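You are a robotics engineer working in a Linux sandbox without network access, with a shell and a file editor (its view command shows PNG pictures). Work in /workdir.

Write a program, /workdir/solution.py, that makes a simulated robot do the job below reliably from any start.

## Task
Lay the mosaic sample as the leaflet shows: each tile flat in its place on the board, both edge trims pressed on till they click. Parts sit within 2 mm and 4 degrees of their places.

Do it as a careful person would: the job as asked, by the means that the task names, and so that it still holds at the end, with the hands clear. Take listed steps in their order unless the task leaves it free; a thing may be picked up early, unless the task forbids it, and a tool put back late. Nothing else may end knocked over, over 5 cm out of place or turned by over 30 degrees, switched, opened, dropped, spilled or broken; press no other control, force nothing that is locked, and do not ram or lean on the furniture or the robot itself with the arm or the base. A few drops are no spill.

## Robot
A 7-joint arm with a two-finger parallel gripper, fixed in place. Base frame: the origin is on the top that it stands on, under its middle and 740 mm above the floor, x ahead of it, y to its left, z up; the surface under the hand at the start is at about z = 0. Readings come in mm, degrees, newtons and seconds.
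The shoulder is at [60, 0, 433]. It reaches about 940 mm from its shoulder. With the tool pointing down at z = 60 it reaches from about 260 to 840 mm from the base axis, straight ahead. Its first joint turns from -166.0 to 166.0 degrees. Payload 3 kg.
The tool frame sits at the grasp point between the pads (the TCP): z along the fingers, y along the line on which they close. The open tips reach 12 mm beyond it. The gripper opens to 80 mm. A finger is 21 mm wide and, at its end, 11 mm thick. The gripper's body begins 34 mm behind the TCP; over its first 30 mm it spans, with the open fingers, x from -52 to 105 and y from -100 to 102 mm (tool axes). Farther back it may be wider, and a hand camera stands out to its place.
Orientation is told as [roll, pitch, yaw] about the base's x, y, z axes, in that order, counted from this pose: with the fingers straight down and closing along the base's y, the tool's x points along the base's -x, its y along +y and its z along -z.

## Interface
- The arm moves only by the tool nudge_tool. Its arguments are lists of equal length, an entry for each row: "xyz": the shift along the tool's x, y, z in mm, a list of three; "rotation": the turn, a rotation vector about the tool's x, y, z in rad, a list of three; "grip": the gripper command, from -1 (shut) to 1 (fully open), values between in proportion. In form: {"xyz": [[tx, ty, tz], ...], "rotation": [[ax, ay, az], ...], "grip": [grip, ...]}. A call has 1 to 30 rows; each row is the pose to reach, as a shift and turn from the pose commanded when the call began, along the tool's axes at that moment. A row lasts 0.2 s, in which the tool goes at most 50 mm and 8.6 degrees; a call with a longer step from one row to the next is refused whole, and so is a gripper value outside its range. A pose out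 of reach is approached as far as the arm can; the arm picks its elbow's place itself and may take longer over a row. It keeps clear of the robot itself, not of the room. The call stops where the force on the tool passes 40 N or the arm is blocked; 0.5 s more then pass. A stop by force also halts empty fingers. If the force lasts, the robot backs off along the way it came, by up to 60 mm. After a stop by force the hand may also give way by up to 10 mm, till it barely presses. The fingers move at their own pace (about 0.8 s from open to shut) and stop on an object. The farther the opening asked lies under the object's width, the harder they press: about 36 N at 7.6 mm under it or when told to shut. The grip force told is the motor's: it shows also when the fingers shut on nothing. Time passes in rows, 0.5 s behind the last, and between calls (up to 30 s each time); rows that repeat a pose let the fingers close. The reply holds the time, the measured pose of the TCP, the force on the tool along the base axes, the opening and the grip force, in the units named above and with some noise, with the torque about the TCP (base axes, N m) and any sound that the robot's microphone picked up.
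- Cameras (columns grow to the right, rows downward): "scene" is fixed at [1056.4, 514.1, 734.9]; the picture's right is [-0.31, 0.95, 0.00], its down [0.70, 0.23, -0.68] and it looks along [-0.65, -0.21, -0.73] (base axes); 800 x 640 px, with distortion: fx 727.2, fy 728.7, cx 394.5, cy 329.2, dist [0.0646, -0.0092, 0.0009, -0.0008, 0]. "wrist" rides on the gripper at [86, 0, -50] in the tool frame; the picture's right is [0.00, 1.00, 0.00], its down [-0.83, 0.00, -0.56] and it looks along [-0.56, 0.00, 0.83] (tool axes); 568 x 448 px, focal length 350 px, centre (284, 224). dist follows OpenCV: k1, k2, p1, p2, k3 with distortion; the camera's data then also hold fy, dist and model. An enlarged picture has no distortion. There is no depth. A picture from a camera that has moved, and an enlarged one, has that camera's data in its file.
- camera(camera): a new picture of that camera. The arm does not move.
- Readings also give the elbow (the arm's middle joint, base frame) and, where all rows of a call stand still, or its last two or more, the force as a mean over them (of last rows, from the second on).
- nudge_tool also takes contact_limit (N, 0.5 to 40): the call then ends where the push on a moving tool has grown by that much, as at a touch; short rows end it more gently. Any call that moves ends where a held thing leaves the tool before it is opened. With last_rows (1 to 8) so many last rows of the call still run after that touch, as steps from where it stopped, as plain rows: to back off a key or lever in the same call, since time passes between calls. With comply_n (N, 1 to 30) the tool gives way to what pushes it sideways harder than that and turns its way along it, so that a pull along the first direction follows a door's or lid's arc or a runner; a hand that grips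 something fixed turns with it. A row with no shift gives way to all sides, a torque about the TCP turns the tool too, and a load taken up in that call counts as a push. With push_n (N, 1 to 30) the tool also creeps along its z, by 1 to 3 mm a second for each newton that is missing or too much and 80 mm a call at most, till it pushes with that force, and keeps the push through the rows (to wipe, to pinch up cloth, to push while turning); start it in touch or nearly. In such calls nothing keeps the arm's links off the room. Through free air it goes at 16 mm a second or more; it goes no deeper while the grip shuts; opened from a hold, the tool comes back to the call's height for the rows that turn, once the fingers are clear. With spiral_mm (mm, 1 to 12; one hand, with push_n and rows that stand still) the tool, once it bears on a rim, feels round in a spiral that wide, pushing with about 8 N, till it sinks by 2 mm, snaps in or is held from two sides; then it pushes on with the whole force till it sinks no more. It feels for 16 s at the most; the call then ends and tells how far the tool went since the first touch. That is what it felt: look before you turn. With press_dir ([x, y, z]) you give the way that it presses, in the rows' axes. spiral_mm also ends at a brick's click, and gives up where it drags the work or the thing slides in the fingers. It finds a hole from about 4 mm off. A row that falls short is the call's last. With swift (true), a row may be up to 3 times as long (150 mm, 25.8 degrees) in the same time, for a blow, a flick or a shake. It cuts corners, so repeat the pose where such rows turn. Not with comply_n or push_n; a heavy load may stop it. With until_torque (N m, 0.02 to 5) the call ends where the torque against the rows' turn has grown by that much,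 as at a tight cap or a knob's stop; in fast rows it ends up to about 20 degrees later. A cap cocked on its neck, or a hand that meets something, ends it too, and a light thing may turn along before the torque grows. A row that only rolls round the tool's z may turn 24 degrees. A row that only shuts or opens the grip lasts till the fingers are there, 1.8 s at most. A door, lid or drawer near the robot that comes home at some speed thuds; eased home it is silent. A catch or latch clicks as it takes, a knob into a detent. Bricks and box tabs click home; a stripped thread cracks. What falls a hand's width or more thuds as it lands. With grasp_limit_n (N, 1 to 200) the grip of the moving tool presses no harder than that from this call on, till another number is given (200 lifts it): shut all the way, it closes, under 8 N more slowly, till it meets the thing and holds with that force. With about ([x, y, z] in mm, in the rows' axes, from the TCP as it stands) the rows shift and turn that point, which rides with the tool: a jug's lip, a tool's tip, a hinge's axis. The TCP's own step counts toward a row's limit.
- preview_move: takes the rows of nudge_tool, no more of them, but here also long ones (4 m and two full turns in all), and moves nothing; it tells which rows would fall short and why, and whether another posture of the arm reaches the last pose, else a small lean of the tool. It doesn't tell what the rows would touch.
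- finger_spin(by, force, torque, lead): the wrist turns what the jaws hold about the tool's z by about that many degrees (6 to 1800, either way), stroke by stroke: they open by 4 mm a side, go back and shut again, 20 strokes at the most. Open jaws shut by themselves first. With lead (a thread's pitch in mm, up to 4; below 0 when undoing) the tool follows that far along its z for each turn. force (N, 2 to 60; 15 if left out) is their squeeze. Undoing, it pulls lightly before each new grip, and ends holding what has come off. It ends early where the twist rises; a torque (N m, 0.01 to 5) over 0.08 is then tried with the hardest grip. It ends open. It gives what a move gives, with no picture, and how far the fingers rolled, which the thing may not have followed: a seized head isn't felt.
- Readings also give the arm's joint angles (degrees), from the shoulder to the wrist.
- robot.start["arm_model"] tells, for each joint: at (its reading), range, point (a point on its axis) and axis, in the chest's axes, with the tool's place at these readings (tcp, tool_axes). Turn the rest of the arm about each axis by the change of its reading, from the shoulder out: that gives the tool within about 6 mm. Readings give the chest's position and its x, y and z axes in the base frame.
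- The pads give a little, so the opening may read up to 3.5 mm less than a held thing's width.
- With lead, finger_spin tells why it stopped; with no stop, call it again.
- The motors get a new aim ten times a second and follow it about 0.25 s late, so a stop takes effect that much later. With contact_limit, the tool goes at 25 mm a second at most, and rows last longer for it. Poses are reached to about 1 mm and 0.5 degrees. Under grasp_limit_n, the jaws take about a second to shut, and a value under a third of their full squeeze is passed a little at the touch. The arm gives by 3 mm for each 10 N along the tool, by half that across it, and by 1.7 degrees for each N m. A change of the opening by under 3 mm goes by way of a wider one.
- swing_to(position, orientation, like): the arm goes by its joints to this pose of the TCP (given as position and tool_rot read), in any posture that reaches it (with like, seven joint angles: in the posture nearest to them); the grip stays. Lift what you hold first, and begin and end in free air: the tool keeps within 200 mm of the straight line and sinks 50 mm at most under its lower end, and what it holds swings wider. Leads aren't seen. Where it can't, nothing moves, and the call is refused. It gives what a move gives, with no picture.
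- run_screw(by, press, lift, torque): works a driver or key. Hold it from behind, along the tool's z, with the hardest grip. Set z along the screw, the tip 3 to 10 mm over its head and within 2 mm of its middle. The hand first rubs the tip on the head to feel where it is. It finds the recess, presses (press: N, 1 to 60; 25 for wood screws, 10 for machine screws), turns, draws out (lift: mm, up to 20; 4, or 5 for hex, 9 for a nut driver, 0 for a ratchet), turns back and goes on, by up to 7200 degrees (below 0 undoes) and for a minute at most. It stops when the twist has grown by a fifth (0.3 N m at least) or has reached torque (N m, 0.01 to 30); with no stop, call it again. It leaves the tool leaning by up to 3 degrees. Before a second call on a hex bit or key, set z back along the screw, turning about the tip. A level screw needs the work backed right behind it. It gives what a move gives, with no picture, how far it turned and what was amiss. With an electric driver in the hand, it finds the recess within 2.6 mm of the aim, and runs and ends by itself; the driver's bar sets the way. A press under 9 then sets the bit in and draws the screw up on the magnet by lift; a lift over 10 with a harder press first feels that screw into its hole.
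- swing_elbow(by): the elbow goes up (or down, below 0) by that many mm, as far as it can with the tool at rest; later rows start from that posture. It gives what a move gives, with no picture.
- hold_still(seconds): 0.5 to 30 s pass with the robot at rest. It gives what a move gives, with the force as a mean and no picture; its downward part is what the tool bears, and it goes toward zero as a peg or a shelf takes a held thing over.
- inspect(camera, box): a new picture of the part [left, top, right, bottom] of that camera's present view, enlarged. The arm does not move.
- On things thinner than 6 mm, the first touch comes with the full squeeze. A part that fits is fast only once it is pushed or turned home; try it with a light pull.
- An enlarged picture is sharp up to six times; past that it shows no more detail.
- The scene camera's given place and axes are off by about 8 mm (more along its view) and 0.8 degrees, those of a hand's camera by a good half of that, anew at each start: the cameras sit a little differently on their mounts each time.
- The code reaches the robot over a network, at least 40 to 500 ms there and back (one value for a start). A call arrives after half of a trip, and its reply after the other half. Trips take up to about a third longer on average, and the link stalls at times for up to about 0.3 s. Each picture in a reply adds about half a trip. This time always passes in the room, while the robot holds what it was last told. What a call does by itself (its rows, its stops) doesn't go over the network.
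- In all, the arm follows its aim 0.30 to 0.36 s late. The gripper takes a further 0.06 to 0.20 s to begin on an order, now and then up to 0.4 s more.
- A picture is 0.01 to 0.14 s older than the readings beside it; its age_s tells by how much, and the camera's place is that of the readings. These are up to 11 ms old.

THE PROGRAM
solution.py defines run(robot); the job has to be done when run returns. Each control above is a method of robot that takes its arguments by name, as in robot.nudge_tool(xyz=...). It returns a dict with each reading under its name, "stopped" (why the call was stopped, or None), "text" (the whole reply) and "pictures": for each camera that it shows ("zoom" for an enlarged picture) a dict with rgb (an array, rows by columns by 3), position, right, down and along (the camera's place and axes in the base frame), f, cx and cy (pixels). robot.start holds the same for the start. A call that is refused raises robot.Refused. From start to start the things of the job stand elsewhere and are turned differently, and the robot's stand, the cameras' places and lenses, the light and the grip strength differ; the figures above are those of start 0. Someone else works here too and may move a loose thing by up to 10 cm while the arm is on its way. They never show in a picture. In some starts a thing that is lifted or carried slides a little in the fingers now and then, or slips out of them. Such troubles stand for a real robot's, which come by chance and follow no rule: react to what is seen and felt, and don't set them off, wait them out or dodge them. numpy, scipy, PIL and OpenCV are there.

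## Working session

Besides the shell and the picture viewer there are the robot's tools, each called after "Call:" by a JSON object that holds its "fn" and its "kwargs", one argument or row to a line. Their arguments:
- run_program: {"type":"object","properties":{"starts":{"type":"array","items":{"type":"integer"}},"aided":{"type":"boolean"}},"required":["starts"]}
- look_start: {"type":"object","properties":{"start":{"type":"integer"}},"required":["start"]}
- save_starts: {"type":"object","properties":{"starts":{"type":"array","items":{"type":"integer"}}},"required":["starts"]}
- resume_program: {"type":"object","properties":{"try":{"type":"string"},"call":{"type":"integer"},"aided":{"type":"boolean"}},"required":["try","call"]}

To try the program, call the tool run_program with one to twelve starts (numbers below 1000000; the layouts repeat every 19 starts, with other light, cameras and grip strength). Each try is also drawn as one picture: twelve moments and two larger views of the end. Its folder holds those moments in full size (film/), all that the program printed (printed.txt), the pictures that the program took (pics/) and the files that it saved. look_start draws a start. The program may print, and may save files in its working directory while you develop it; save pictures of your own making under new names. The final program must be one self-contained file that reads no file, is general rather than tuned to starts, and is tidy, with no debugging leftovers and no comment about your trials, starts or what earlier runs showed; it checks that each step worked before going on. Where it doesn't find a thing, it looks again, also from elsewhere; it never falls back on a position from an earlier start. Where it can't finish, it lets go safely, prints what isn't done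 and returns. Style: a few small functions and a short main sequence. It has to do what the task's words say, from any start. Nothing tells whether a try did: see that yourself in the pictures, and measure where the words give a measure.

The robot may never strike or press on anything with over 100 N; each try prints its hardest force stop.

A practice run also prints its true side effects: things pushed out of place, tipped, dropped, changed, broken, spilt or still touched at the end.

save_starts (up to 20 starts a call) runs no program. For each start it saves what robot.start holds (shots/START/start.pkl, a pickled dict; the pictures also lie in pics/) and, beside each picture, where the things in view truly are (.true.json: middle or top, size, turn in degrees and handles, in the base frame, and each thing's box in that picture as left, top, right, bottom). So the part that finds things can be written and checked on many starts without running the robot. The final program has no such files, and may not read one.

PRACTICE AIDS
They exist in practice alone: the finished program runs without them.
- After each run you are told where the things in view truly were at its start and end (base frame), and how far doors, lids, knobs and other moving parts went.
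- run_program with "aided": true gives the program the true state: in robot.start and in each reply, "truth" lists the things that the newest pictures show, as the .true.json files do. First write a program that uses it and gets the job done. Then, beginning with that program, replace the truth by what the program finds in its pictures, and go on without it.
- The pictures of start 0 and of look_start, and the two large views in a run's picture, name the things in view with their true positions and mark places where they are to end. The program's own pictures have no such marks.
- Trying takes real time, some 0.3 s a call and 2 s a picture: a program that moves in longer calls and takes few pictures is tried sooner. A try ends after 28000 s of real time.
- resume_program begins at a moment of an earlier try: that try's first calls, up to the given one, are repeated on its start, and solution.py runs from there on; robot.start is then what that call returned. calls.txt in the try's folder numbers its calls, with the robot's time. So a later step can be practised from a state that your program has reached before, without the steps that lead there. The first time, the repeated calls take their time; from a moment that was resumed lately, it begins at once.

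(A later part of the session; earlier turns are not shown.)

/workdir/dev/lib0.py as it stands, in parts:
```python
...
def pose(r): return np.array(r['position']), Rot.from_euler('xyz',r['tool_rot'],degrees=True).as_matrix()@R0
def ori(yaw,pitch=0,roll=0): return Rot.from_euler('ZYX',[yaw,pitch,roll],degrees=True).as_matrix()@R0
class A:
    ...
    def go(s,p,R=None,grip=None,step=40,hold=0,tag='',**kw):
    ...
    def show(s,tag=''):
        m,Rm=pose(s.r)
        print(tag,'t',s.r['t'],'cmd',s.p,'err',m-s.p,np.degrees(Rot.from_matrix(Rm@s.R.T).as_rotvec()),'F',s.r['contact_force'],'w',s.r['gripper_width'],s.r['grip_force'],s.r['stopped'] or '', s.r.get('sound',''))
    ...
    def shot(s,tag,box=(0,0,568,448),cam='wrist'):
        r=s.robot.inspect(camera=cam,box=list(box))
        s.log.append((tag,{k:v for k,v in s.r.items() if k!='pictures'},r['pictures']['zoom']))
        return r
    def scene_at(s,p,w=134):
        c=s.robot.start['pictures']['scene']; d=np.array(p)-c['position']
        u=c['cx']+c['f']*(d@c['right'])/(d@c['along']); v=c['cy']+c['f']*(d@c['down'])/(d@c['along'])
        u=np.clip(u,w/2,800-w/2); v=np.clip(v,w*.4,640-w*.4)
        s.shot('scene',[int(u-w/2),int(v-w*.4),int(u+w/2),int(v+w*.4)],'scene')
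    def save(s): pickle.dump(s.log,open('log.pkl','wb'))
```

Call:
{"fn": "run_program", "kwargs": {
  "starts": [3]
}}

```text
start 3: the program ran to its end; ended at 217 s after 170 calls; force stops 0; side effects: none; picture: runs/007_start3/film.png
truly, at the start (base frame, mm): sample board middle [476.0, 285.0, 11.0], turned 45.0 degrees; large mosaic tile middle [474.0, 528.0, 5.0], turned -2.0 degrees; long mosaic tile middle [389.0, 102.0, 5.0], turned -72.0 degrees; small mosaic tile middle [691.0, 468.0, 5.0], turned 25.0 degrees; long mosaic tile middle [246.0, 86.0, 5.0], turned -175.0 degrees; long mosaic tile middle [555.0, 463.0, 5.0], turned 109.0 degrees; large mosaic tile middle [331.0, 184.0, 5.0], turned 45.0 degrees; long mosaic tile middle [305.0, 14.0, 5.0], turned -172.0 degrees; small mosaic tile middle [196.0, 336.0, 5.0], turned 58.0 degrees; small mosaic tile middle [675.0, 519.0, 5.0], turned 108.0 degrees; long mosaic tile middle [596.0, 246.0, 5.0], turned 180.0 degrees; edge trim middle [381.0, 345.0, 6.0], turned 31.0 degrees; edge trim middle [346.0, 447.0, 6.0], turned 41.0 degrees
truly, at the end (base frame, mm): sample board middle [476.0, 285.0, 11.0], turned 45.0 degrees; large mosaic tile middle [474.0, 528.0, 5.0], turned -2.0 degrees; long mosaic tile middle [389.0, 102.0, 5.0], turned -72.0 degrees; small mosaic tile middle [691.0, 468.0, 5.0], turned 25.0 degrees; long mosaic tile middle [246.0, 86.0, 5.0], turned -175.0 degrees; long mosaic tile middle [555.0, 463.0, 5.0], turned 109.0 degrees; long mosaic tile middle [305.0, 14.0, 5.0], turned -172.0 degrees; small mosaic tile middle [196.0, 336.0, 5.0], turned 58.0 degrees; small mosaic tile middle [675.0, 519.0, 5.0], turned 108.0 degrees; long mosaic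 tile middle [596.0, 246.0, 5.0], turned 180.0 degrees; edge trim middle [381.0, 345.0, 6.0], turned 31.0 degrees; edge trim middle [346.0, 447.0, 6.0], turned 41.0 degrees; leaflet middle [231.0, 581.0, 133.0], turned 47.0 degrees
 0.3  0.0 -0.5 -0.4  0.6  0.4  0.4  0.3 -0.3 -0.2
     0.5 -0.3 -0.2 -0.2  0.7 -0.1 -0.3  0.0 -1.0 -1.0 -0.9 -1.0 -0.8 -0.8  0.3  0.4  0.2 -0.2 -0.1  0.0  0.0  0.2 -0.2 -0.1
     0.3  0.4 -0.3 -0.4 -0.5  0.4 -0.5  0.6  0.6 -0.3 -0.1  1.0  0.0  0.1  0.1  0.1 -1.1 -1.0 -0.9 -0.8  0.1  0.1 -0.2 -0.3
ob2slow mean [ 0.21 -0.28  0.28] sd [0.46 0.51 0.49] dsd [0.7  0.83 0.73]
     0.9  0.0 -0.3 -0.3  0.7 -0.1  1.0 -0.2 -0.2  0.6  0.6  0.1  0.2  1.1 -0.2 -0.2  0.3 -0.5 -0.3  0.7  0.1  0.5  0.5  0.1
    -0.4 -0.7 -0.3  0.8 -0.6 -0.6 -0.4 -0.7  0.1  0.2  0.2 -1.2 -0.5 -0.5 -0.2 -0.2 -0.4  0.4 -0.7 -0.9  0.2 -0.9  0.9 -0.3
     0.7  0.8 -0.3  0.4 -0.5  0.9  0.8  0.0  0.6  0.7  0.6  0.5  0.4  0.5 -0.5 -0.7  0.9 -0.1 -0.5  0.5  0.4  0.2 -0.2  0.6
ob.1 mean [ 0.01 -0.28  0.17] sd [0.58 0.32 0.36] dsd [0.62 0.32 0.35]
    -0.5 -0.4  0.6  0.6  0.6  0.6  0.6 -0.6 -1.3 -0.1 -0.1 -0.2 -0.1 -0.2 -0.2 -0.2  1.0  0.6  0.8  0.2  0.1  0.1 -1.2 -0.4
    -0.4 -0.5 -0.5 -0.4 -0.5 -0.4 -0.4  0.2  0.2  0.0  0.0  0.0  0.0  0.0  0.0  0.0 -0.8  0.0  0.0 -0.8 -0.7 -0.7 -0.5 -0.6
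     0.4  0.3  0.6  0.6  0.6  0.6  0.6  0.3  0.4 -0.1 -0.1 -0.1 -0.1 -0.1 -0.1 -0.1  0.0 -0.3  0.7  0.1  0.2  0.2  0.2 -0.8
ob.03 mean [-0.4 -0.6 -0.8] sd [0. 0. 0.] dsd [0. 0. 0.]
    -0.4 -0.4 -0.4 -0.4 -0.4 -0.4 -0.4 -0.4 -0.4 -0.4 -0.4 -0.4 -0.4 -0.4 -0.4 -0.4 -0.4 -0.4 -0.4 -0.4 -0.4 -0.4 -0.4 -0.4
    -0.6 -0.6 -0.6 -0.6 -0.6 -0.6 -0.6 -0.6 -0.6 -0.6 -0.6 -0.6 -0.6 -0.6 -0.6 -0.6 -0.6 -0.6 -0.6 -0.6 -0.6 -0.6 -0.6 -0.6
    -0.8 -0.8 -0.8 -0.8 -0.8 -0.8 -0.8 -0.8 -0.8 -0.8 -0.8 -0.8 -0.8 -0.8 -0.8 -0.8 -0.8 -0.8 -0.8 -0.8 -0.8 -0.8 -0.8 -0.8
ob.4 mean [ 0.07 -0.16  0.11] sd [0.46 0.48 0.48] dsd [0.66 0.56 0.44]
    -0.3  0.5  0.3  0.4  0.4  0.4  0.4 -0.6 -0.6  0.3  0.3  0.3  0.5  0.5 -0.5 -0.5  0.3 -0.7  0.4  0.4 -0.7  0.5  0.4 -0.6
    -0.5 -0.2  0.9 -0.3 -0.3 -0.3 -0.3 -1.1 -1.1  0.1  0.1  0.1 -1.0 -1.0  0.0 -0.1 -0.1  0.3  0.1  0.1  0.2  0.2  0.3  0.1
     0.3  0.8  0.7  0.7  0.7  0.7  0.7  0.0  0.0  0.0  0.1  0.1  0.1  0.1 -0.1 -0.1 -0.5 -0.1 -0.3 -0.2 -0.1 -0.9 -0.8  0.8
z5 mean [ 0.08 -0.15  0.44] sd [0.47 0.7  0.59] dsd [0.56 0.43 0.63]
     0.8  0.7 -0.1 -0.1  0.5  0.4 -0.3 -0.3  0.0 -0.5 -0.1  0.5 -0.3 -0.1  0.9  0.7 -0.7 -0.6 -0.4 -0.2  0.5  0.7 -0.1  0.0
    -1.5 -1.5 -1.4 -1.4 -0.8 -0.4  0.4  0.5  0.4  1.0 -0.1  0.7  0.7  0.4 -0.4 -0.3  0.0  0.1  0.0  0.0  0.0  0.0 -0.1  0.0
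    -0.3  0.1  0.2 -0.1 -0.8  0.5  0.9  0.0  0.5  0.6  0.7  1.2 -0.3  0.6  1.3  0.8  0.8  1.1  1.5  1.1  0.6 -0.1 -0.4  0.0
```

```bash
cd /workdir; head -14 runs/007_start3/printed.txt
```

```text
ob1.3 mean [-0.01 -0.06  0.18] sd [0.49 0.48 0.53] dsd [0.61 0.55 0.68]
    -1.0  0.0  0.2  0.4  0.5  0.1 -0.7  0.1 -0.8 -0.9  0.2  0.0  0.5  0.5 -0.3 -0.1 -0.3  0.0  0.1  0.9  0.0 -0.6  0.5  0.5
    -0.5 -0.2 -1.3 -1.1  0.1  0.0  0.2  0.2  0.2  0.3  0.2 -0.4 -0.2 -0.2 -0.2 -0.1  0.0 -0.2  1.0  0.0  0.0  0.5  0.6 -0.4
     1.3  0.4  0.1  0.2  0.4 -0.4 -0.4 -0.6  0.3  0.1  1.4  0.5 -0.6  0.3  0.4  0.4 -0.4 -0.7  0.4 -0.4  0.6  0.2  0.3  0.4
ob2 mean [-0.1  -0.2  -0.11] sd [0.46 0.48 0.52] dsd [0.55 0.46 0.62]
     0.7 -0.4 -0.3 -0.5 -0.2 -0.3 -1.2 -0.6  0.1 -0.9  0.2  0.1  0.0  0.2  0.3  0.0 -0.5 -0.4  0.6  0.4  0.4  0.3 -0.3 -0.2
     0.5 -0.3 -0.2 -0.2  0.7 -0.1 -0.3  0.0 -1.0 -1.0 -0.9 -1.0 -0.8 -0.8  0.3  0.4  0.2 -0.2 -0.1  0.0  0.0  0.2 -0.2 -0.1
     0.3  0.4 -0.3 -0.4 -0.5  0.4 -0.5  0.6  0.6 -0.3 -0.1  1.0  0.0  0.1  0.1  0.1 -1.1 -1.0 -0.9 -0.8  0.1  0.1 -0.2 -0.3
ob2slow mean [ 0.21 -0.28  0.28] sd [0.46 0.51 0.49] dsd [0.7  0.83 0.73]
     0.9  0.0 -0.3 -0.3  0.7 -0.1  1.0 -0.2 -0.2  0.6  0.6  0.1  0.2  1.1 -0.2 -0.2  0.3 -0.5 -0.3  0.7  0.1  0.5  0.5  0.1
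    -0.4 -0.7 -0.3  0.8 -0.6 -0.6 -0.4 -0.7  0.1  0.2  0.2 -1.2 -0.5 -0.5 -0.2 -0.2 -0.4  0.4 -0.7 -0.9  0.2 -0.9  0.9 -0.3
     0.7  0.8 -0.3  0.4 -0.5  0.9  0.8  0.0  0.6  0.7  0.6  0.5  0.4  0.5 -0.5 -0.7  0.9 -0.1 -0.5  0.5  0.4  0.2 -0.2  0.6
ob.1 mean [ 0.01 -0.28  0.17] sd [0.58 0.32 0.36] dsd [0.62 0.32 0.35]
    -0.5 -0.4  0.6  0.6  0.6  0.6  0.6 -0.6 -1.3 -0.1 -0.1 -0.2 -0.1 -0.2 -0.2 -0.2  1.0  0.6  0.8  0.2  0.1  0.1 -1.2 -0.4
```

```bash
cd /workdir; cat dev/lib0.py > solution.py; cat >> solution.py <<'EOF'
def run(robot):
    a=A(robot); show=a.show; a.show=lambda tag='':None
    G=np.array([484.16,293.95,0]); Y=44.95
    def B(x,y,z): return G+Rot.from_euler('z',Y,degrees=True).apply([x,y,z])
    def grip(w): return w/40-1
    def settle(p,R,tol=(.35,.35,.4)):
        a.go(p,R,step=3)
        for i in range(40):
            m,Rm=pose(a.r); e=m-p
            if (abs(e)<tol).all(): break
            a.p=a.p+.15*(m-a.p); d=a.R.T@(p-a.p)
            a.r=robot.nudge_tool(xyz=[(d+[0,0,-.5]).tolist(),d.tolist()],rotation=[[0,0,0]]*2,grip=[a.g]*2); a.p=np.array(p)
        show(f'settled {i}')
    def touch(dz,lim):
        r=a.go(a.p-[0,0,dz],step=1,contact_limit=lim); a.p[2]=r['position'][2]; show('touch'); return r
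    def carry(src,yaw,w,dst,yaw2,h,depth,rel):
        src=np.array(src,float)
        a.go(np.r_[a.p[:2],70]); a.go(np.r_[src,70],ori(yaw),grip=grip(w+12)); a.go(np.r_[src,30],step=10)
        settle(np.r_[src,h-depth+12],ori(yaw),(.6,.6,.3))
        a.go(a.p,grip=-1,hold=3,grasp_limit_n=15); show('shut')
        a.go(a.p+[0,0,45],step=10); show('lifted'); a.shot('held',(142,224,426,448))
        a.go(dst+[0,0,60],ori(yaw2)); a.shot('over',(142,224,426,448)); a.go(dst+[0,0,46],step=4)
        if rel:
            settle(dst+[0,0,rel],ori(yaw2)); a.shot('down',(142,224,426,448))
        else:
            settle(dst+[0,0,42.5],ori(yaw2)); touch(3.8,4); a.shot('down',(142,224,426,448))
        a.go(a.p,grip=grip(w+6),hold=2); show('open'); a.go(a.p+[0,0,12],step=5); a.shot('released',(142,200,426,424))
        a.go(a.p,grip=-1,hold=2); touch(18,5); a.go(a.p+[0,0,12],step=5)
    a.go([470,200,280],ori(45))
    carry([389,102],-72,23,B(-65,-26,0),Y,10,4,38.8)
    carry([474,528],88,49,B(-65,13,0),Y+90,10,4,38.8)
    carry([596,246],90,49,B(78,-13,0),Y,10,4,38.8)
    carry([555,463],109,23,B(13,26,0),Y,10,3,39.5)
    carry([381,345],31,14,B(0,47.5,0),Y,11,4,0)
    for x in (-65,65):
        a.go(B(x,47.5,50),ori(Y)); a.go(B(x,47.5,45),step=3); r=touch(14,25); print(r['text']); a.go(a.p+[0,0,12],step=5)
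    a.go(B(0,10,110),ori(Y+90),grip=1); a.shot('end')
    a.save()
EOF
```

```text
(no output)
```

Call:
{"fn": "run_program", "kwargs": {
  "starts": [3]
}}

```text
start 3: the program ran to its end; ended at 249 s after 175 calls; force stops 0; side effects: none; picture: runs/008_start3/film.png
truly, at the start (base frame, mm): sample board middle [476.0, 285.0, 11.0], turned 45.0 degrees; large mosaic tile middle [474.0, 528.0, 5.0], turned -2.0 degrees; long mosaic tile middle [389.0, 102.0, 5.0], turned -72.0 degrees; small mosaic tile middle [691.0, 468.0, 5.0], turned 25.0 degrees; long mosaic tile middle [246.0, 86.0, 5.0], turned -175.0 degrees; long mosaic tile middle [555.0, 463.0, 5.0], turned 109.0 degrees; large mosaic tile middle [331.0, 184.0, 5.0], turned 45.0 degrees; long mosaic tile middle [305.0, 14.0, 5.0], turned -172.0 degrees; small mosaic tile middle [196.0, 336.0, 5.0], turned 58.0 degrees; small mosaic tile middle [675.0, 519.0, 5.0], turned 108.0 degrees; long mosaic tile middle [596.0, 246.0, 5.0], turned 180.0 degrees; edge trim middle [381.0, 345.0, 6.0], turned 31.0 degrees; edge trim middle [346.0, 447.0, 6.0], turned 41.0 degrees
truly, at the end (base frame, mm): sample board middle [476.0, 285.0, 11.0], turned 45.0 degrees; large mosaic tile middle [429.0, 257.0, 21.0], turned 45.0 degrees; long mosaic tile middle [456.0, 229.0, 21.0], turned 45.0 degrees; small mosaic tile middle [691.0, 468.0, 5.0], turned 25.0 degrees; long mosaic tile middle [246.0, 86.0, 5.0], turned -175.0 degrees; long mosaic tile middle [475.0, 321.0, 21.0], turned 46.0 degrees; large mosaic tile middle [331.0, 184.0, 5.0], turned 45.0 degrees; long mosaic tile middle [305.0, 14.0, 5.0], turned -172.0 degrees; small mosaic tile middle [675.0, 519.0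, 5.0], turned 108.0 degrees; long mosaic tile middle [549.0, 339.0, 21.0], turned 135.0 degrees; edge trim middle [450.0, 328.0, 22.0], turned 45.0 degrees; edge trim middle [346.0, 447.0, 6.0], turned 41.0 degrees; leaflet middle [231.0, 581.0, 133.0], turned 47.0 degrees
 F [-0.1, -1.1, 0.2] w 0.0 4.1 stopped in row 18: the force on the tool changed by as much as was asked; the commanded pose now lies on the row's line, as far along as the tool got 
settled 7 t 209.0 cmd [381. 345.  19.] err [ 0.3  0.1 -0.1] [ 0.09  0.05 -0.  ] F [0.5, -0.5, 1.6] w 25.9 0.1  
shut t 211.6 cmd [381. 345.  19.] err [ 0.3  0.1 -0.1] [ 0.09  0.05 -0.  ] F [0.6, -0.2, 0.1] w 13.4 12.2  
lifted t 213.3 cmd [381. 345.  64.] err [ 0.1 -0.9  0.1] [0.09 0.05 0.1 ] F [-0.2, -0.8, -0.5] w 13.4 12.4  
settled 1 t 218.6 cmd [450.6  327.57  42.5 ] err [-0.    0.03  0.3 ] [-0.07  0.07 -0.05] F [0.5, -0.3, -0.7] w 13.4 12.4  
touch t 220.2 cmd [450.6  327.57  38.  ] err [-0.    0.83  0.  ] [-0.14  0.   -0.05] F [-1.0, -1.4, 0.1] w 13.4 12.0  
open t 221.8 cmd [450.6  327.57  38.  ] err [-0.    0.83  0.1 ] [-0.14  0.   -0.05] F [0.5, 0.0, 0.7] w 19.6 0.1  
touch t 229.2 cmd [450.6  327.57  39.3 ] err [ 0.2  -0.17  0.  ] [-0.14  0.   -0.05] F [-0.4, -0.4, 0.8] w 0.1 15.6 stopped in row 15: the force on the tool changed by as much as was asked; the commanded pose now lies on the row's line, as far along as the tool got 
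touch t 236.8 cmd [404.6  281.65  39.2 ] err [ 0.2  -0.05  0.  ] [-0.14  0.   -0.05] F [-0.4, -1.2, 1.4] w 0.1 16.7 stopped in row 15: the force on the tool changed by as much as was asked; the commanded pose now lies on the row's line, as far along as the tool got 
t: 236.8
position: [404.8, 281.6, 39.2]
tool_rot: [-0.1, 0.1, 44.9]
contact_force: [-0.4, -1.2, 1.4]
moment: [-0.01, 0.01, 0.01]
gripper_width: 0.1
grip_force: 16.7
joint angles: [40.6, 38.8, -0.4, 139.3, 4.5, 2.0, -9.1]
elbow: [256.4, 172.0, 628.0]
joints allow a turn about the tool's z of: [180.0, -260.0]
chest position: [-0.0, 0.1, 433.1]
chest axes: [[1.0, 0.0, 0.0], [0.0, 1.0, 0.0], [0.0, 0.0, 1.0]]
stopped in row 15: the force on the tool changed by as much as was asked; the commanded pose now lies on the row's line, as far along as the tool got
touch t 244.6 cmd [496.6  373.49  39.  ] err [0.9  0.71 0.  ] [-0.14  0.   -0.05] F [-5.1, -5.2, 18.9] w 0.1 16.5  
t: 244.6
position: [497.5, 374.2, 39.0]
tool_rot: [-0.1, 0.1, 44.9]
contact_force: [-5.1, -5.2, 18.9]
moment: [-0.08, 0.11, 0.0]
gripper_width: 0.1
grip_force: 16.5
joint angles: [42.5, 47.7, -1.6, 114.0, 3.4, 18.4, -6.8]
elbow: [275.8, 193.9, 584.1]
joints allow a turn about the tool's z of: [160.0, -240.0]
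chest position: [-0.1, -0.0, 433.1]
chest axes: [[1.0, 0.0, 0.0003], [0.0, 1.0, 0.0002], [-0.0003, -0.0002, 1.0]]
```

```bash
cd /workdir; grep -v -E "^(elbow|chest|joint|moment|grip|tool_rot)" runs/008_start3/printed.txt | cut -c1-170 | head -32;  python3 -c "
import pickle,cv2,numpy as np,json
L=pickle.load(open('runs/008_start3/log.pkl','rb'))
I=[cv2.resize(l[2]['rgb'][:,:,::-1],(400,316),interpolation=cv2.INTER_AREA) for l in L]
cv2.imwrite('v/a.png',np.vstack([np.hstack(I[4*k:4*k+4]) for k in range(5)]))
"
```

```text
settled 11 t 23.8 cmd [389. 102.  18.] err [ 0.   0.2 -0.1] [ 0.13 -0.06 -0.  ] F [0.5, -0.1, 0.3] w 35.7 0.0  
shut t 26.5 cmd [389. 102.  18.] err [-0.1  0.2 -0.2] [ 0.13 -0.06 -0.  ] F [0.3, -0.2, 0.4] w 22.3 11.9  
lifted t 28.3 cmd [389. 102.  63.] err [-1.2 -0.2  0.3] [ 0.13 -0.06 -0.  ] F [0.2, -0.3, -0.1] w 22.3 12.4  
settled 9 t 45.6 cmd [456.53 229.63  38.8 ] err [-0.23  0.17 -0.3 ] [ 0.21  0.21 -0.25] F [0.1, 0.3, 0.4] w 22.3 11.9  
open t 47.2 cmd [456.53 229.63  38.8 ] err [-0.23  0.17 -0.4 ] [ 0.21  0.21 -0.25] F [0.3, -0.4, -0.2] w 29.4 0.1  
touch t 55.6 cmd [456.53 229.63  38.1 ] err [-0.03 -1.03  0.  ] [ 0.21  0.21 -0.25] F [0.8, 0.9, -0.3] w 0.2 0.0 stopped in row 17: the force on the tool changed by as mu
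settled 2 t 66.0 cmd [474. 528.  18.] err [-0.3 -0.1 -0.1] [-0.19  0.21 -0.  ] F [0.3, 0.8, -0.7] w 60.8 0.1  
shut t 68.6 cmd [474. 528.  18.] err [-0.3 -0.1 -0.3] [-0.2   0.11 -0.  ] F [0.5, 0.3, 0.6] w 48.5 12.0  
lifted t 70.4 cmd [474. 528.  63.] err [-0.2  0.1 -0.4] [-0.19  0.21 -0.  ] F [0.2, -1.0, -0.8] w 48.5 12.2  
settled 3 t 79.1 cmd [428.97 257.23  38.8 ] err [-0.27 -0.03  0.3 ] [ 0.07  0.07 -0.15] F [-0.1, 0.7, -1.0] w 48.5 12.7  
open t 80.7 cmd [428.97 257.23  38.8 ] err [-0.27 -0.03  0.2 ] [ 0.07  0.07 -0.15] F [-0.6, 0.0, 0.4] w 55.5 0.0  
touch t 90.7 cmd [428.97 257.23  37.9 ] err [-0.37 -0.33  0.  ] [ 0.07  0.07 -0.15] F [-0.5, 0.5, 0.2] w 0.0 5.0 stopped in row 17: the force on the tool changed by as mu
settled 17 t 118.0 cmd [596. 246.  18.] err [-0.4  0.4  0. ] [0.1 0.1 0. ] F [1.4, -0.2, -0.3] w 60.9 0.2  
shut t 120.5 cmd [596. 246.  18.] err [-0.4  0.4 -0.1] [0.1 0.1 0. ] F [0.2, 0.3, 0.1] w 48.5 12.2  
lifted t 122.3 cmd [596. 246.  63.] err [-0.6 -0.4  0.5] [0.1 0.1 0. ] F [-0.5, -0.4, -0.4] w 48.5 12.9  
settled 6 t 134.3 cmd [548.55 339.86  38.8 ] err [-0.15 -0.16 -0.1 ] [0.07 0.07 0.15] F [0.3, -0.7, 0.0] w 48.5 12.1  
open t 135.9 cmd [548.55 339.86  38.8 ] err [-0.15 -0.16 -0.2 ] [0.07 0.07 0.15] F [0.2, 0.6, 0.0] w 55.3 0.1  
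touch t 146.1 cmd [548.55 339.86  37.8 ] err [ 0.15 -0.36  0.  ] [0.07 0.07 0.15] F [0.2, 0.1, 0.6] w 0.0 8.0 stopped in row 17: the force on the tool changed by as much 
settled 15 t 171.5 cmd [555. 463.  19.] err [ 0.2  0.2 -0.2] [-0.22  0.03 -0.  ] F [-0.6, -0.2, 0.3] w 34.9 0.1  
shut t 174.1 cmd [555. 463.  19.] err [ 0.1  0.2 -0.4] [-0.22  0.03 -0.  ] F [0.4, -0.1, -0.3] w 22.2 12.6  
lifted t 175.8 cmd [555. 463.  64.] err [-0.6  0.6 -1. ] [-0.25  0.12 -0.  ] F [-0.1, 0.0, -0.1] w 22.2 12.4  
settled 2 t 183.8 cmd [474.99 321.54  39.5 ] err [-0.19  0.26  0.  ] [-0.21 -0.07  0.05] F [0.2, 0.3, -0.1] w 22.2 12.6  
open t 185.5 cmd [474.99 321.54  39.5 ] err [-0.19 -0.04 -0.2 ] [ 0.07 -0.07  0.05] F [0.7, -0.4, -0.5] w 29.1 0.0  
touch t 194.2 cmd [474.99 321.54  37.7 ] err [-0.69  0.76  0.  ] [ 0.    0.   -0.05] F [-0.1, -1.1, 0.2] w 0.0 4.1 stopped in row 18: the force on the tool changed by as 
settled 7 t 209.0 cmd [381. 345.  19.] err [ 0.3  0.1 -0.1] [ 0.09  0.05 -0.  ] F [0.5, -0.5, 1.6] w 25.9 0.1  
shut t 211.6 cmd [381. 345.  19.] err [ 0.3  0.1 -0.1] [ 0.09  0.05 -0.  ] F [0.6, -0.2, 0.1] w 13.4 12.2  
lifted t 213.3 cmd [381. 345.  64.] err [ 0.1 -0.9  0.1] [0.09 0.05 0.1 ] F [-0.2, -0.8, -0.5] w 13.4 12.4  
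settled 1 t 218.6 cmd [450.6  327.57  42.5 ] err [-0.    0.03  0.3 ] [-0.07  0.07 -0.05] F [0.5, -0.3, -0.7] w 13.4 12.4  
touch t 220.2 cmd [450.6  327.57  38.  ] err [-0.    0.83  0.  ] [-0.14  0.   -0.05] F [-1.0, -1.4, 0.1] w 13.4 12.0  
open t 221.8 cmd [450.6  327.57  38.  ] err [-0.    0.83  0.1 ] [-0.14  0.   -0.05] F [0.5, 0.0, 0.7] w 19.6 0.1  
touch t 229.2 cmd [450.6  327.57  39.3 ] err [ 0.2  -0.17  0.  ] [-0.14  0.   -0.05] F [-0.4, -0.4, 0.8] w 0.1 15.6 stopped in row 15: the force on the tool changed by as
touch t 236.8 cmd [404.6  281.65  39.2 ] err [ 0.2  -0.05  0.  ] [-0.14  0.   -0.05] F [-0.4, -1.2, 1.4] w 0.1 16.7 stopped in row 15: the force on the tool changed by as
```

View /workdir/v/a.png

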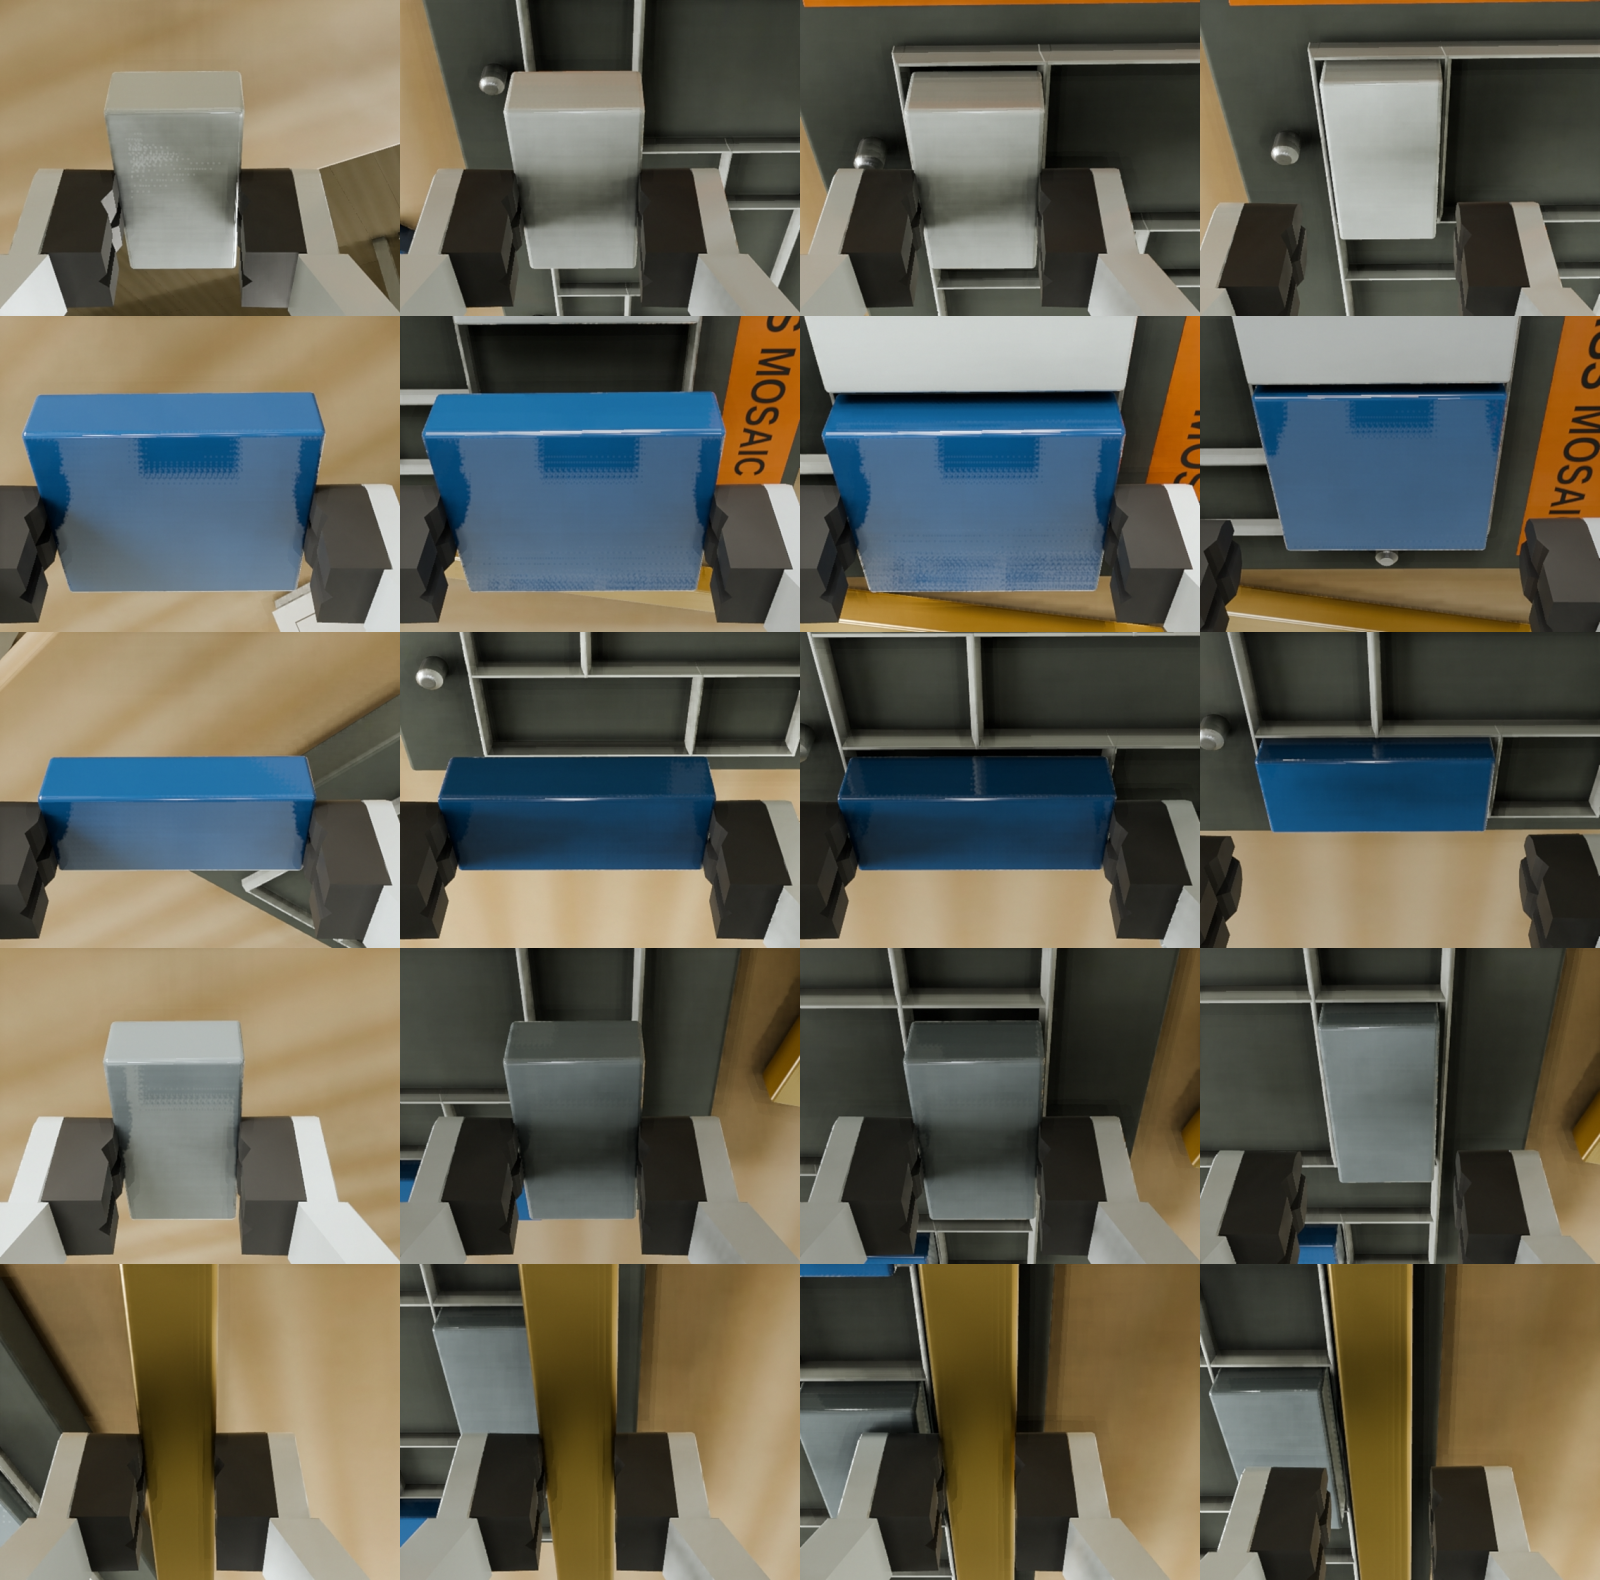

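```bash
cd /workdir; tail -24 runs/008_start3/calls.txt | tr '\n' ';'; cat dev/lib0.py > solution.py; cat >> solution.py <<'EOF'
def run(robot):
    a=A(robot); show=a.show
    def sh(tag=''):
        r=a.r; print(tag,r['position'],r['contact_force'],r['gripper_width'],{k:v for k,v in r.items() if k not in robot.start and k!='pictures'},[l for l in r['text'].split('\n') if 'sound' in l or 'click' in l or 'heard' in l])
    a.show=sh; a.g=-1
    def grip(w): return w/40-1
    sh('start')
    a.go(a.p,grip=grip(20),hold=2); a.go(a.p+[0,0,12],step=5); a.go(a.p,grip=-1,hold=5,grasp_limit_n=200)
    a.go(a.p-[0,0,8],step=2)
    for i in range(14): a.go(a.p-[0,0,1],hold=1,tag='push')
    a.go(a.p+[0,0,20],step=5)
EOF
```

```text
152 213.4 s inspect;153 214.6 s nudge_tool;154 214.6 s inspect;155 216.2 s nudge_tool;156 217.5 s nudge_tool;157 218.6 s nudge_tool;158 220.2 s nudge_tool;159 220.2 s inspect;160 221.8 s nudge_tool;161 223.2 s nudge_tool;162 223.2 s inspect;163 225.6 s nudge_tool;164 229.2 s nudge_tool;165 230.6 s nudge_tool;166 231.7 s nudge_tool;167 232.9 s nudge_tool;168 236.8 s nudge_tool;169 238.1 s nudge_tool;170 239.7 s nudge_tool;171 240.8 s nudge_tool;172 244.6 s nudge_tool;173 245.9 s nudge_tool;174 249.1 s nudge_tool;175 249.1 s inspect;
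```

Call:
{"fn": "resume_program", "kwargs": {
  "try": "runs/008_start3",
  "call": 158
}}

```text
start 3: the program ran to its end; ended at 245 s after 19 calls; force stops 0; side effects: none; picture: runs/009_start3/film.png
truly, at the start (base frame, mm): sample board middle [476.0, 285.0, 11.0], turned 45.0 degrees; large mosaic tile middle [474.0, 528.0, 5.0], turned -2.0 degrees; long mosaic tile middle [389.0, 102.0, 5.0], turned -72.0 degrees; small mosaic tile middle [691.0, 468.0, 5.0], turned 25.0 degrees; long mosaic tile middle [246.0, 86.0, 5.0], turned -175.0 degrees; long mosaic tile middle [555.0, 463.0, 5.0], turned 109.0 degrees; large mosaic tile middle [331.0, 184.0, 5.0], turned 45.0 degrees; long mosaic tile middle [305.0, 14.0, 5.0], turned -172.0 degrees; small mosaic tile middle [196.0, 336.0, 5.0], turned 58.0 degrees; small mosaic tile middle [675.0, 519.0, 5.0], turned 108.0 degrees; long mosaic tile middle [596.0, 246.0, 5.0], turned 180.0 degrees; edge trim middle [381.0, 345.0, 6.0], turned 31.0 degrees; edge trim middle [346.0, 447.0, 6.0], turned 41.0 degrees
truly, at the end (base frame, mm): sample board middle [476.0, 285.0, 11.0], turned 45.0 degrees; large mosaic tile middle [429.0, 257.0, 21.0], turned 45.0 degrees; long mosaic tile middle [457.0, 230.0, 21.0], turned 45.0 degrees; small mosaic tile middle [691.0, 468.0, 5.0], turned 25.0 degrees; long mosaic tile middle [246.0, 86.0, 5.0], turned -175.0 degrees; long mosaic tile middle [476.0, 321.0, 21.0], turned 45.0 degrees; large mosaic tile middle [331.0, 184.0, 5.0], turned 45.0 degrees; long mosaic tile middle [305.0, 14.0, 5.0], turned -172.0 degrees; small mosaic tile middle [675.0, 519.0, 5.0], turned 108.0 degrees; long mosaic tile middle [549.0, 340.0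, 21.0], turned 135.0 degrees; edge trim middle [450.0, 328.0, 22.0], turned 45.0 degrees; edge trim middle [346.0, 447.0, 6.0], turned 41.0 degrees; leaflet middle [231.0, 581.0, 133.0], turned 47.0 degrees
start [450.6, 328.4, 37.9] [1.6, -1.5, -0.2] 13.6 {} []
 [450.6, 328.4, 37.9] [0.6, 0.8, -0.3] 19.6 {'mean force': [0.27, -0.38, 0.3]} []
 [450.6, 329.3, 50.4] [-0.4, 0.0, -0.2] 19.6 {} []
 [450.6, 329.3, 50.4] [-0.1, -0.1, 0.1] 0.2 {'mean force': [-0.03, -0.1, 0.1]} []
 [451.0, 328.8, 42.9] [0.4, 0.9, 0.2] 0.2 {} []
push [451.3, 328.4, 41.1] [0.6, -1.0, 0.4] 0.2 {} []
push [451.3, 328.4, 41.1] [0.8, -0.1, -1.1] 0.2 {} []
push [451.4, 328.3, 40.2] [0.4, 0.4, 2.6] 0.2 {} []
push [451.4, 328.2, 39.2] [0.5, 0.5, 4.1] 0.2 {'heard': 'snap'} ['heard: snap']
push [451.4, 328.2, 39.2] [-0.2, 0.8, 3.2] 0.2 {} []
push [451.4, 328.2, 39.2] [-0.2, 0.7, 7.3] 0.2 {} []
push [451.4, 328.2, 39.2] [-1.6, -2.6, 10.7] 0.2 {} []
push [451.4, 328.3, 39.2] [-2.7, -2.4, 11.9] 0.2 {} []
push [451.4, 328.3, 39.2] [-3.5, -3.0, 13.2] 0.2 {} []
push [451.4, 328.3, 39.2] [-1.0, -2.4, 15.7] 0.2 {} []
push [451.4, 328.3, 39.2] [-2.9, -3.8, 18.1] 0.2 {} []
push [451.4, 328.3, 39.2] [-3.1, -3.6, 20.6] 0.2 {} []
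push [451.4, 328.3, 39.2] [-4.3, -5.0, 23.5] 0.2 {} []
push [451.4, 328.3, 39.2] [-7.5, -6.1, 27.5] 0.2 {} []
 [450.1, 328.1, 48.0] [1.2, 0.1, -0.3] 0.2 {} []
```

```bash
cd /workdir; cat dev/lib0.py > solution.py; cat >> solution.py <<'EOF'
def run(robot):
    a=A(robot); show=a.show; a.show=lambda tag='':None
    def touch(dz,lim):
        r=a.go(a.p-[0,0,dz],step=1,contact_limit=lim); a.p[2]=r['position'][2]; show('touch'); return r
    a.go([470,200,280],ori(45))
    a.go([420,330,250],ori(135,-25),hold=2); a.shot('leaf')
    a.go([330,300,250],ori(110,-25),hold=2); a.shot('leaf')
    a.go([480,400,200],ori(160,-25),hold=2); a.shot('leaf')
    a.go([380,100,200],ori(180,-10),hold=2); a.shot('stand')
    a.go([300,230,200],ori(215,-10),hold=2); a.shot('stand')
    # drag the trim with open fingers
    a.go([400,380,80],ori(131),grip=50/40-1); a.go([346,447,40],hold=1); a.go([346,447,28],step=5); touch(10,2)
    a.go(a.p-[0,0,1.5]); show('press'); a.go(a.p+[26,-30,0],step=4); show('dragged'); a.go(a.p+[0,0,40],step=10); a.shot('trim')
    # far tile with a lean
    az=np.degrees(np.arctan2(519,615)); u=np.array([615,519,0])/np.hypot(615,519)
    a.go([560,420,120],ori(az+170),grip=-1); R=ori(az+180,25); z=R[:,2]
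    print(z)
    tip=np.array([675,519,10])+u*9.5+[0,0,4.5]; tcp=tip-12*z
    a.go(tcp+[0,0,50]-u*10,R,hold=2); show('hover'); a.shot('far'); a.go(tcp+[0,0,7],step=5); touch(14,2); a.scene_at([675,519,10])
    a.go(a.p-[0,0,1.5]); show('press'); a.go(a.p-u*70,step=5); show('dragged'); a.go(a.p+[0,0,40],step=10); a.shot('far')
    a.save()
EOF
```

```text
(no output)
```

Call:
{"fn": "run_program", "kwargs": {
  "starts": [3]
}}

```text
start 3: the program ran to its end; ended at 46 s after 29 calls; force stops 0; side effects: none; picture: runs/010_start3/film.png
truly, at the start (base frame, mm): sample board middle [476.0, 285.0, 11.0], turned 45.0 degrees; large mosaic tile middle [474.0, 528.0, 5.0], turned -2.0 degrees; long mosaic tile middle [389.0, 102.0, 5.0], turned -72.0 degrees; small mosaic tile middle [691.0, 468.0, 5.0], turned 25.0 degrees; long mosaic tile middle [246.0, 86.0, 5.0], turned -175.0 degrees; long mosaic tile middle [555.0, 463.0, 5.0], turned 109.0 degrees; large mosaic tile middle [331.0, 184.0, 5.0], turned 45.0 degrees; long mosaic tile middle [305.0, 14.0, 5.0], turned -172.0 degrees; small mosaic tile middle [196.0, 336.0, 5.0], turned 58.0 degrees; small mosaic tile middle [675.0, 519.0, 5.0], turned 108.0 degrees; long mosaic tile middle [596.0, 246.0, 5.0], turned 180.0 degrees; edge trim middle [381.0, 345.0, 6.0], turned 31.0 degrees; edge trim middle [346.0, 447.0, 6.0], turned 41.0 degrees
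truly, at the end (base frame, mm): sample board middle [476.0, 285.0, 11.0], turned 45.0 degrees; large mosaic tile middle [474.0, 528.0, 5.0], turned -2.0 degrees; long mosaic tile middle [389.0, 102.0, 5.0], turned -72.0 degrees; small mosaic tile middle [691.0, 468.0, 5.0], turned 25.0 degrees; long mosaic tile middle [246.0, 86.0, 5.0], turned -175.0 degrees; long mosaic tile middle [555.0, 463.0, 5.0], turned 109.0 degrees; large mosaic tile middle [331.0, 184.0, 5.0], turned 45.0 degrees; long mosaic tile middle [305.0, 14.0, 5.0], turned -172.0 degrees; small mosaic tile middle [196.0, 336.0, 5.0], turned 58.0 degrees; small mosaic tile middle [635.0, 488.0, 5.0], turned 110.0 degrees; long mosaic tile middle [596.0, 246.0, 5.0], turned 180.0 degrees; edge trim middle [381.0, 345.0, 6.0], turned 31.0 degrees; leaflet middle [231.0, 581.0, 133.0], turned 47.0 degrees
touch t 23.6 cmd [346.  447.   22.9] err [-0.7 -0.9  0. ] [ 0.08  0.07 -0.1 ] F [0.1, 0.5, 0.4] w 49.8 0.1 stopped in row 8: the force on the tool changed by as much as was asked; the commanded pose now lies on the row's line, as far along as the tool got 
press t 24.5 cmd [346.  447.   21.4] err [-0.7  0.   1.5] [ 0.   0.  -0.1] F [-1.1, -2.3, 3.1] w 49.8 0.1  
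dragged t 27.3 cmd [372.  417.   21.4] err [ 0.4 -1.4  0.8] [ 0.01  0.14 -0.1 ] F [-1.0, -0.8, 2.0] w 50.2 0.4  
[ 0.32  0.27 -0.91]
hover t 33.8 cmd [670.74 515.41  75.38] err [0.56 1.29 2.02] [-0.14 -0.12 -0.05] F [-0.4, -0.5, -0.1] w 0.3 30.8  
touch t 39.4 cmd [678.38 521.86  25.2 ] err [ 0.62 -0.56  0.  ] [-0.14 -0.12 -0.05] F [-0.3, 1.0, 1.0] w 0.3 30.9 stopped in row 12: the force on the tool changed by as much as was asked; the commanded pose now lies on the row's line, as far along as the tool got 
press t 40.5 cmd [678.38 521.86  23.7 ] err [ 0.32 -0.56  1.4 ] [-0.14 -0.25 -0.09] F [1.4, 0.2, 3.6] w 0.3 30.5  
dragged t 44.1 cmd [624.89 476.71  23.7 ] err [ 0.21 -0.01 -0.2 ] [ 0.07  0.06 -0.02] F [1.5, 0.1, 0.3] w 0.3 31.2
```

```bash
cd /workdir; python3 -c "
import pickle,cv2,numpy as np,json
L=pickle.load(open('runs/010_start3/log.pkl','rb'))
I=[cv2.resize(l[2]['rgb'][:,:,::-1],(568,448),interpolation=cv2.INTER_AREA) for l in L]
cv2.imwrite('v/a.png',np.vstack([np.hstack(I[3*k:3*k+3]) for k in range(3)]))
"
```

```text
(no output)
```

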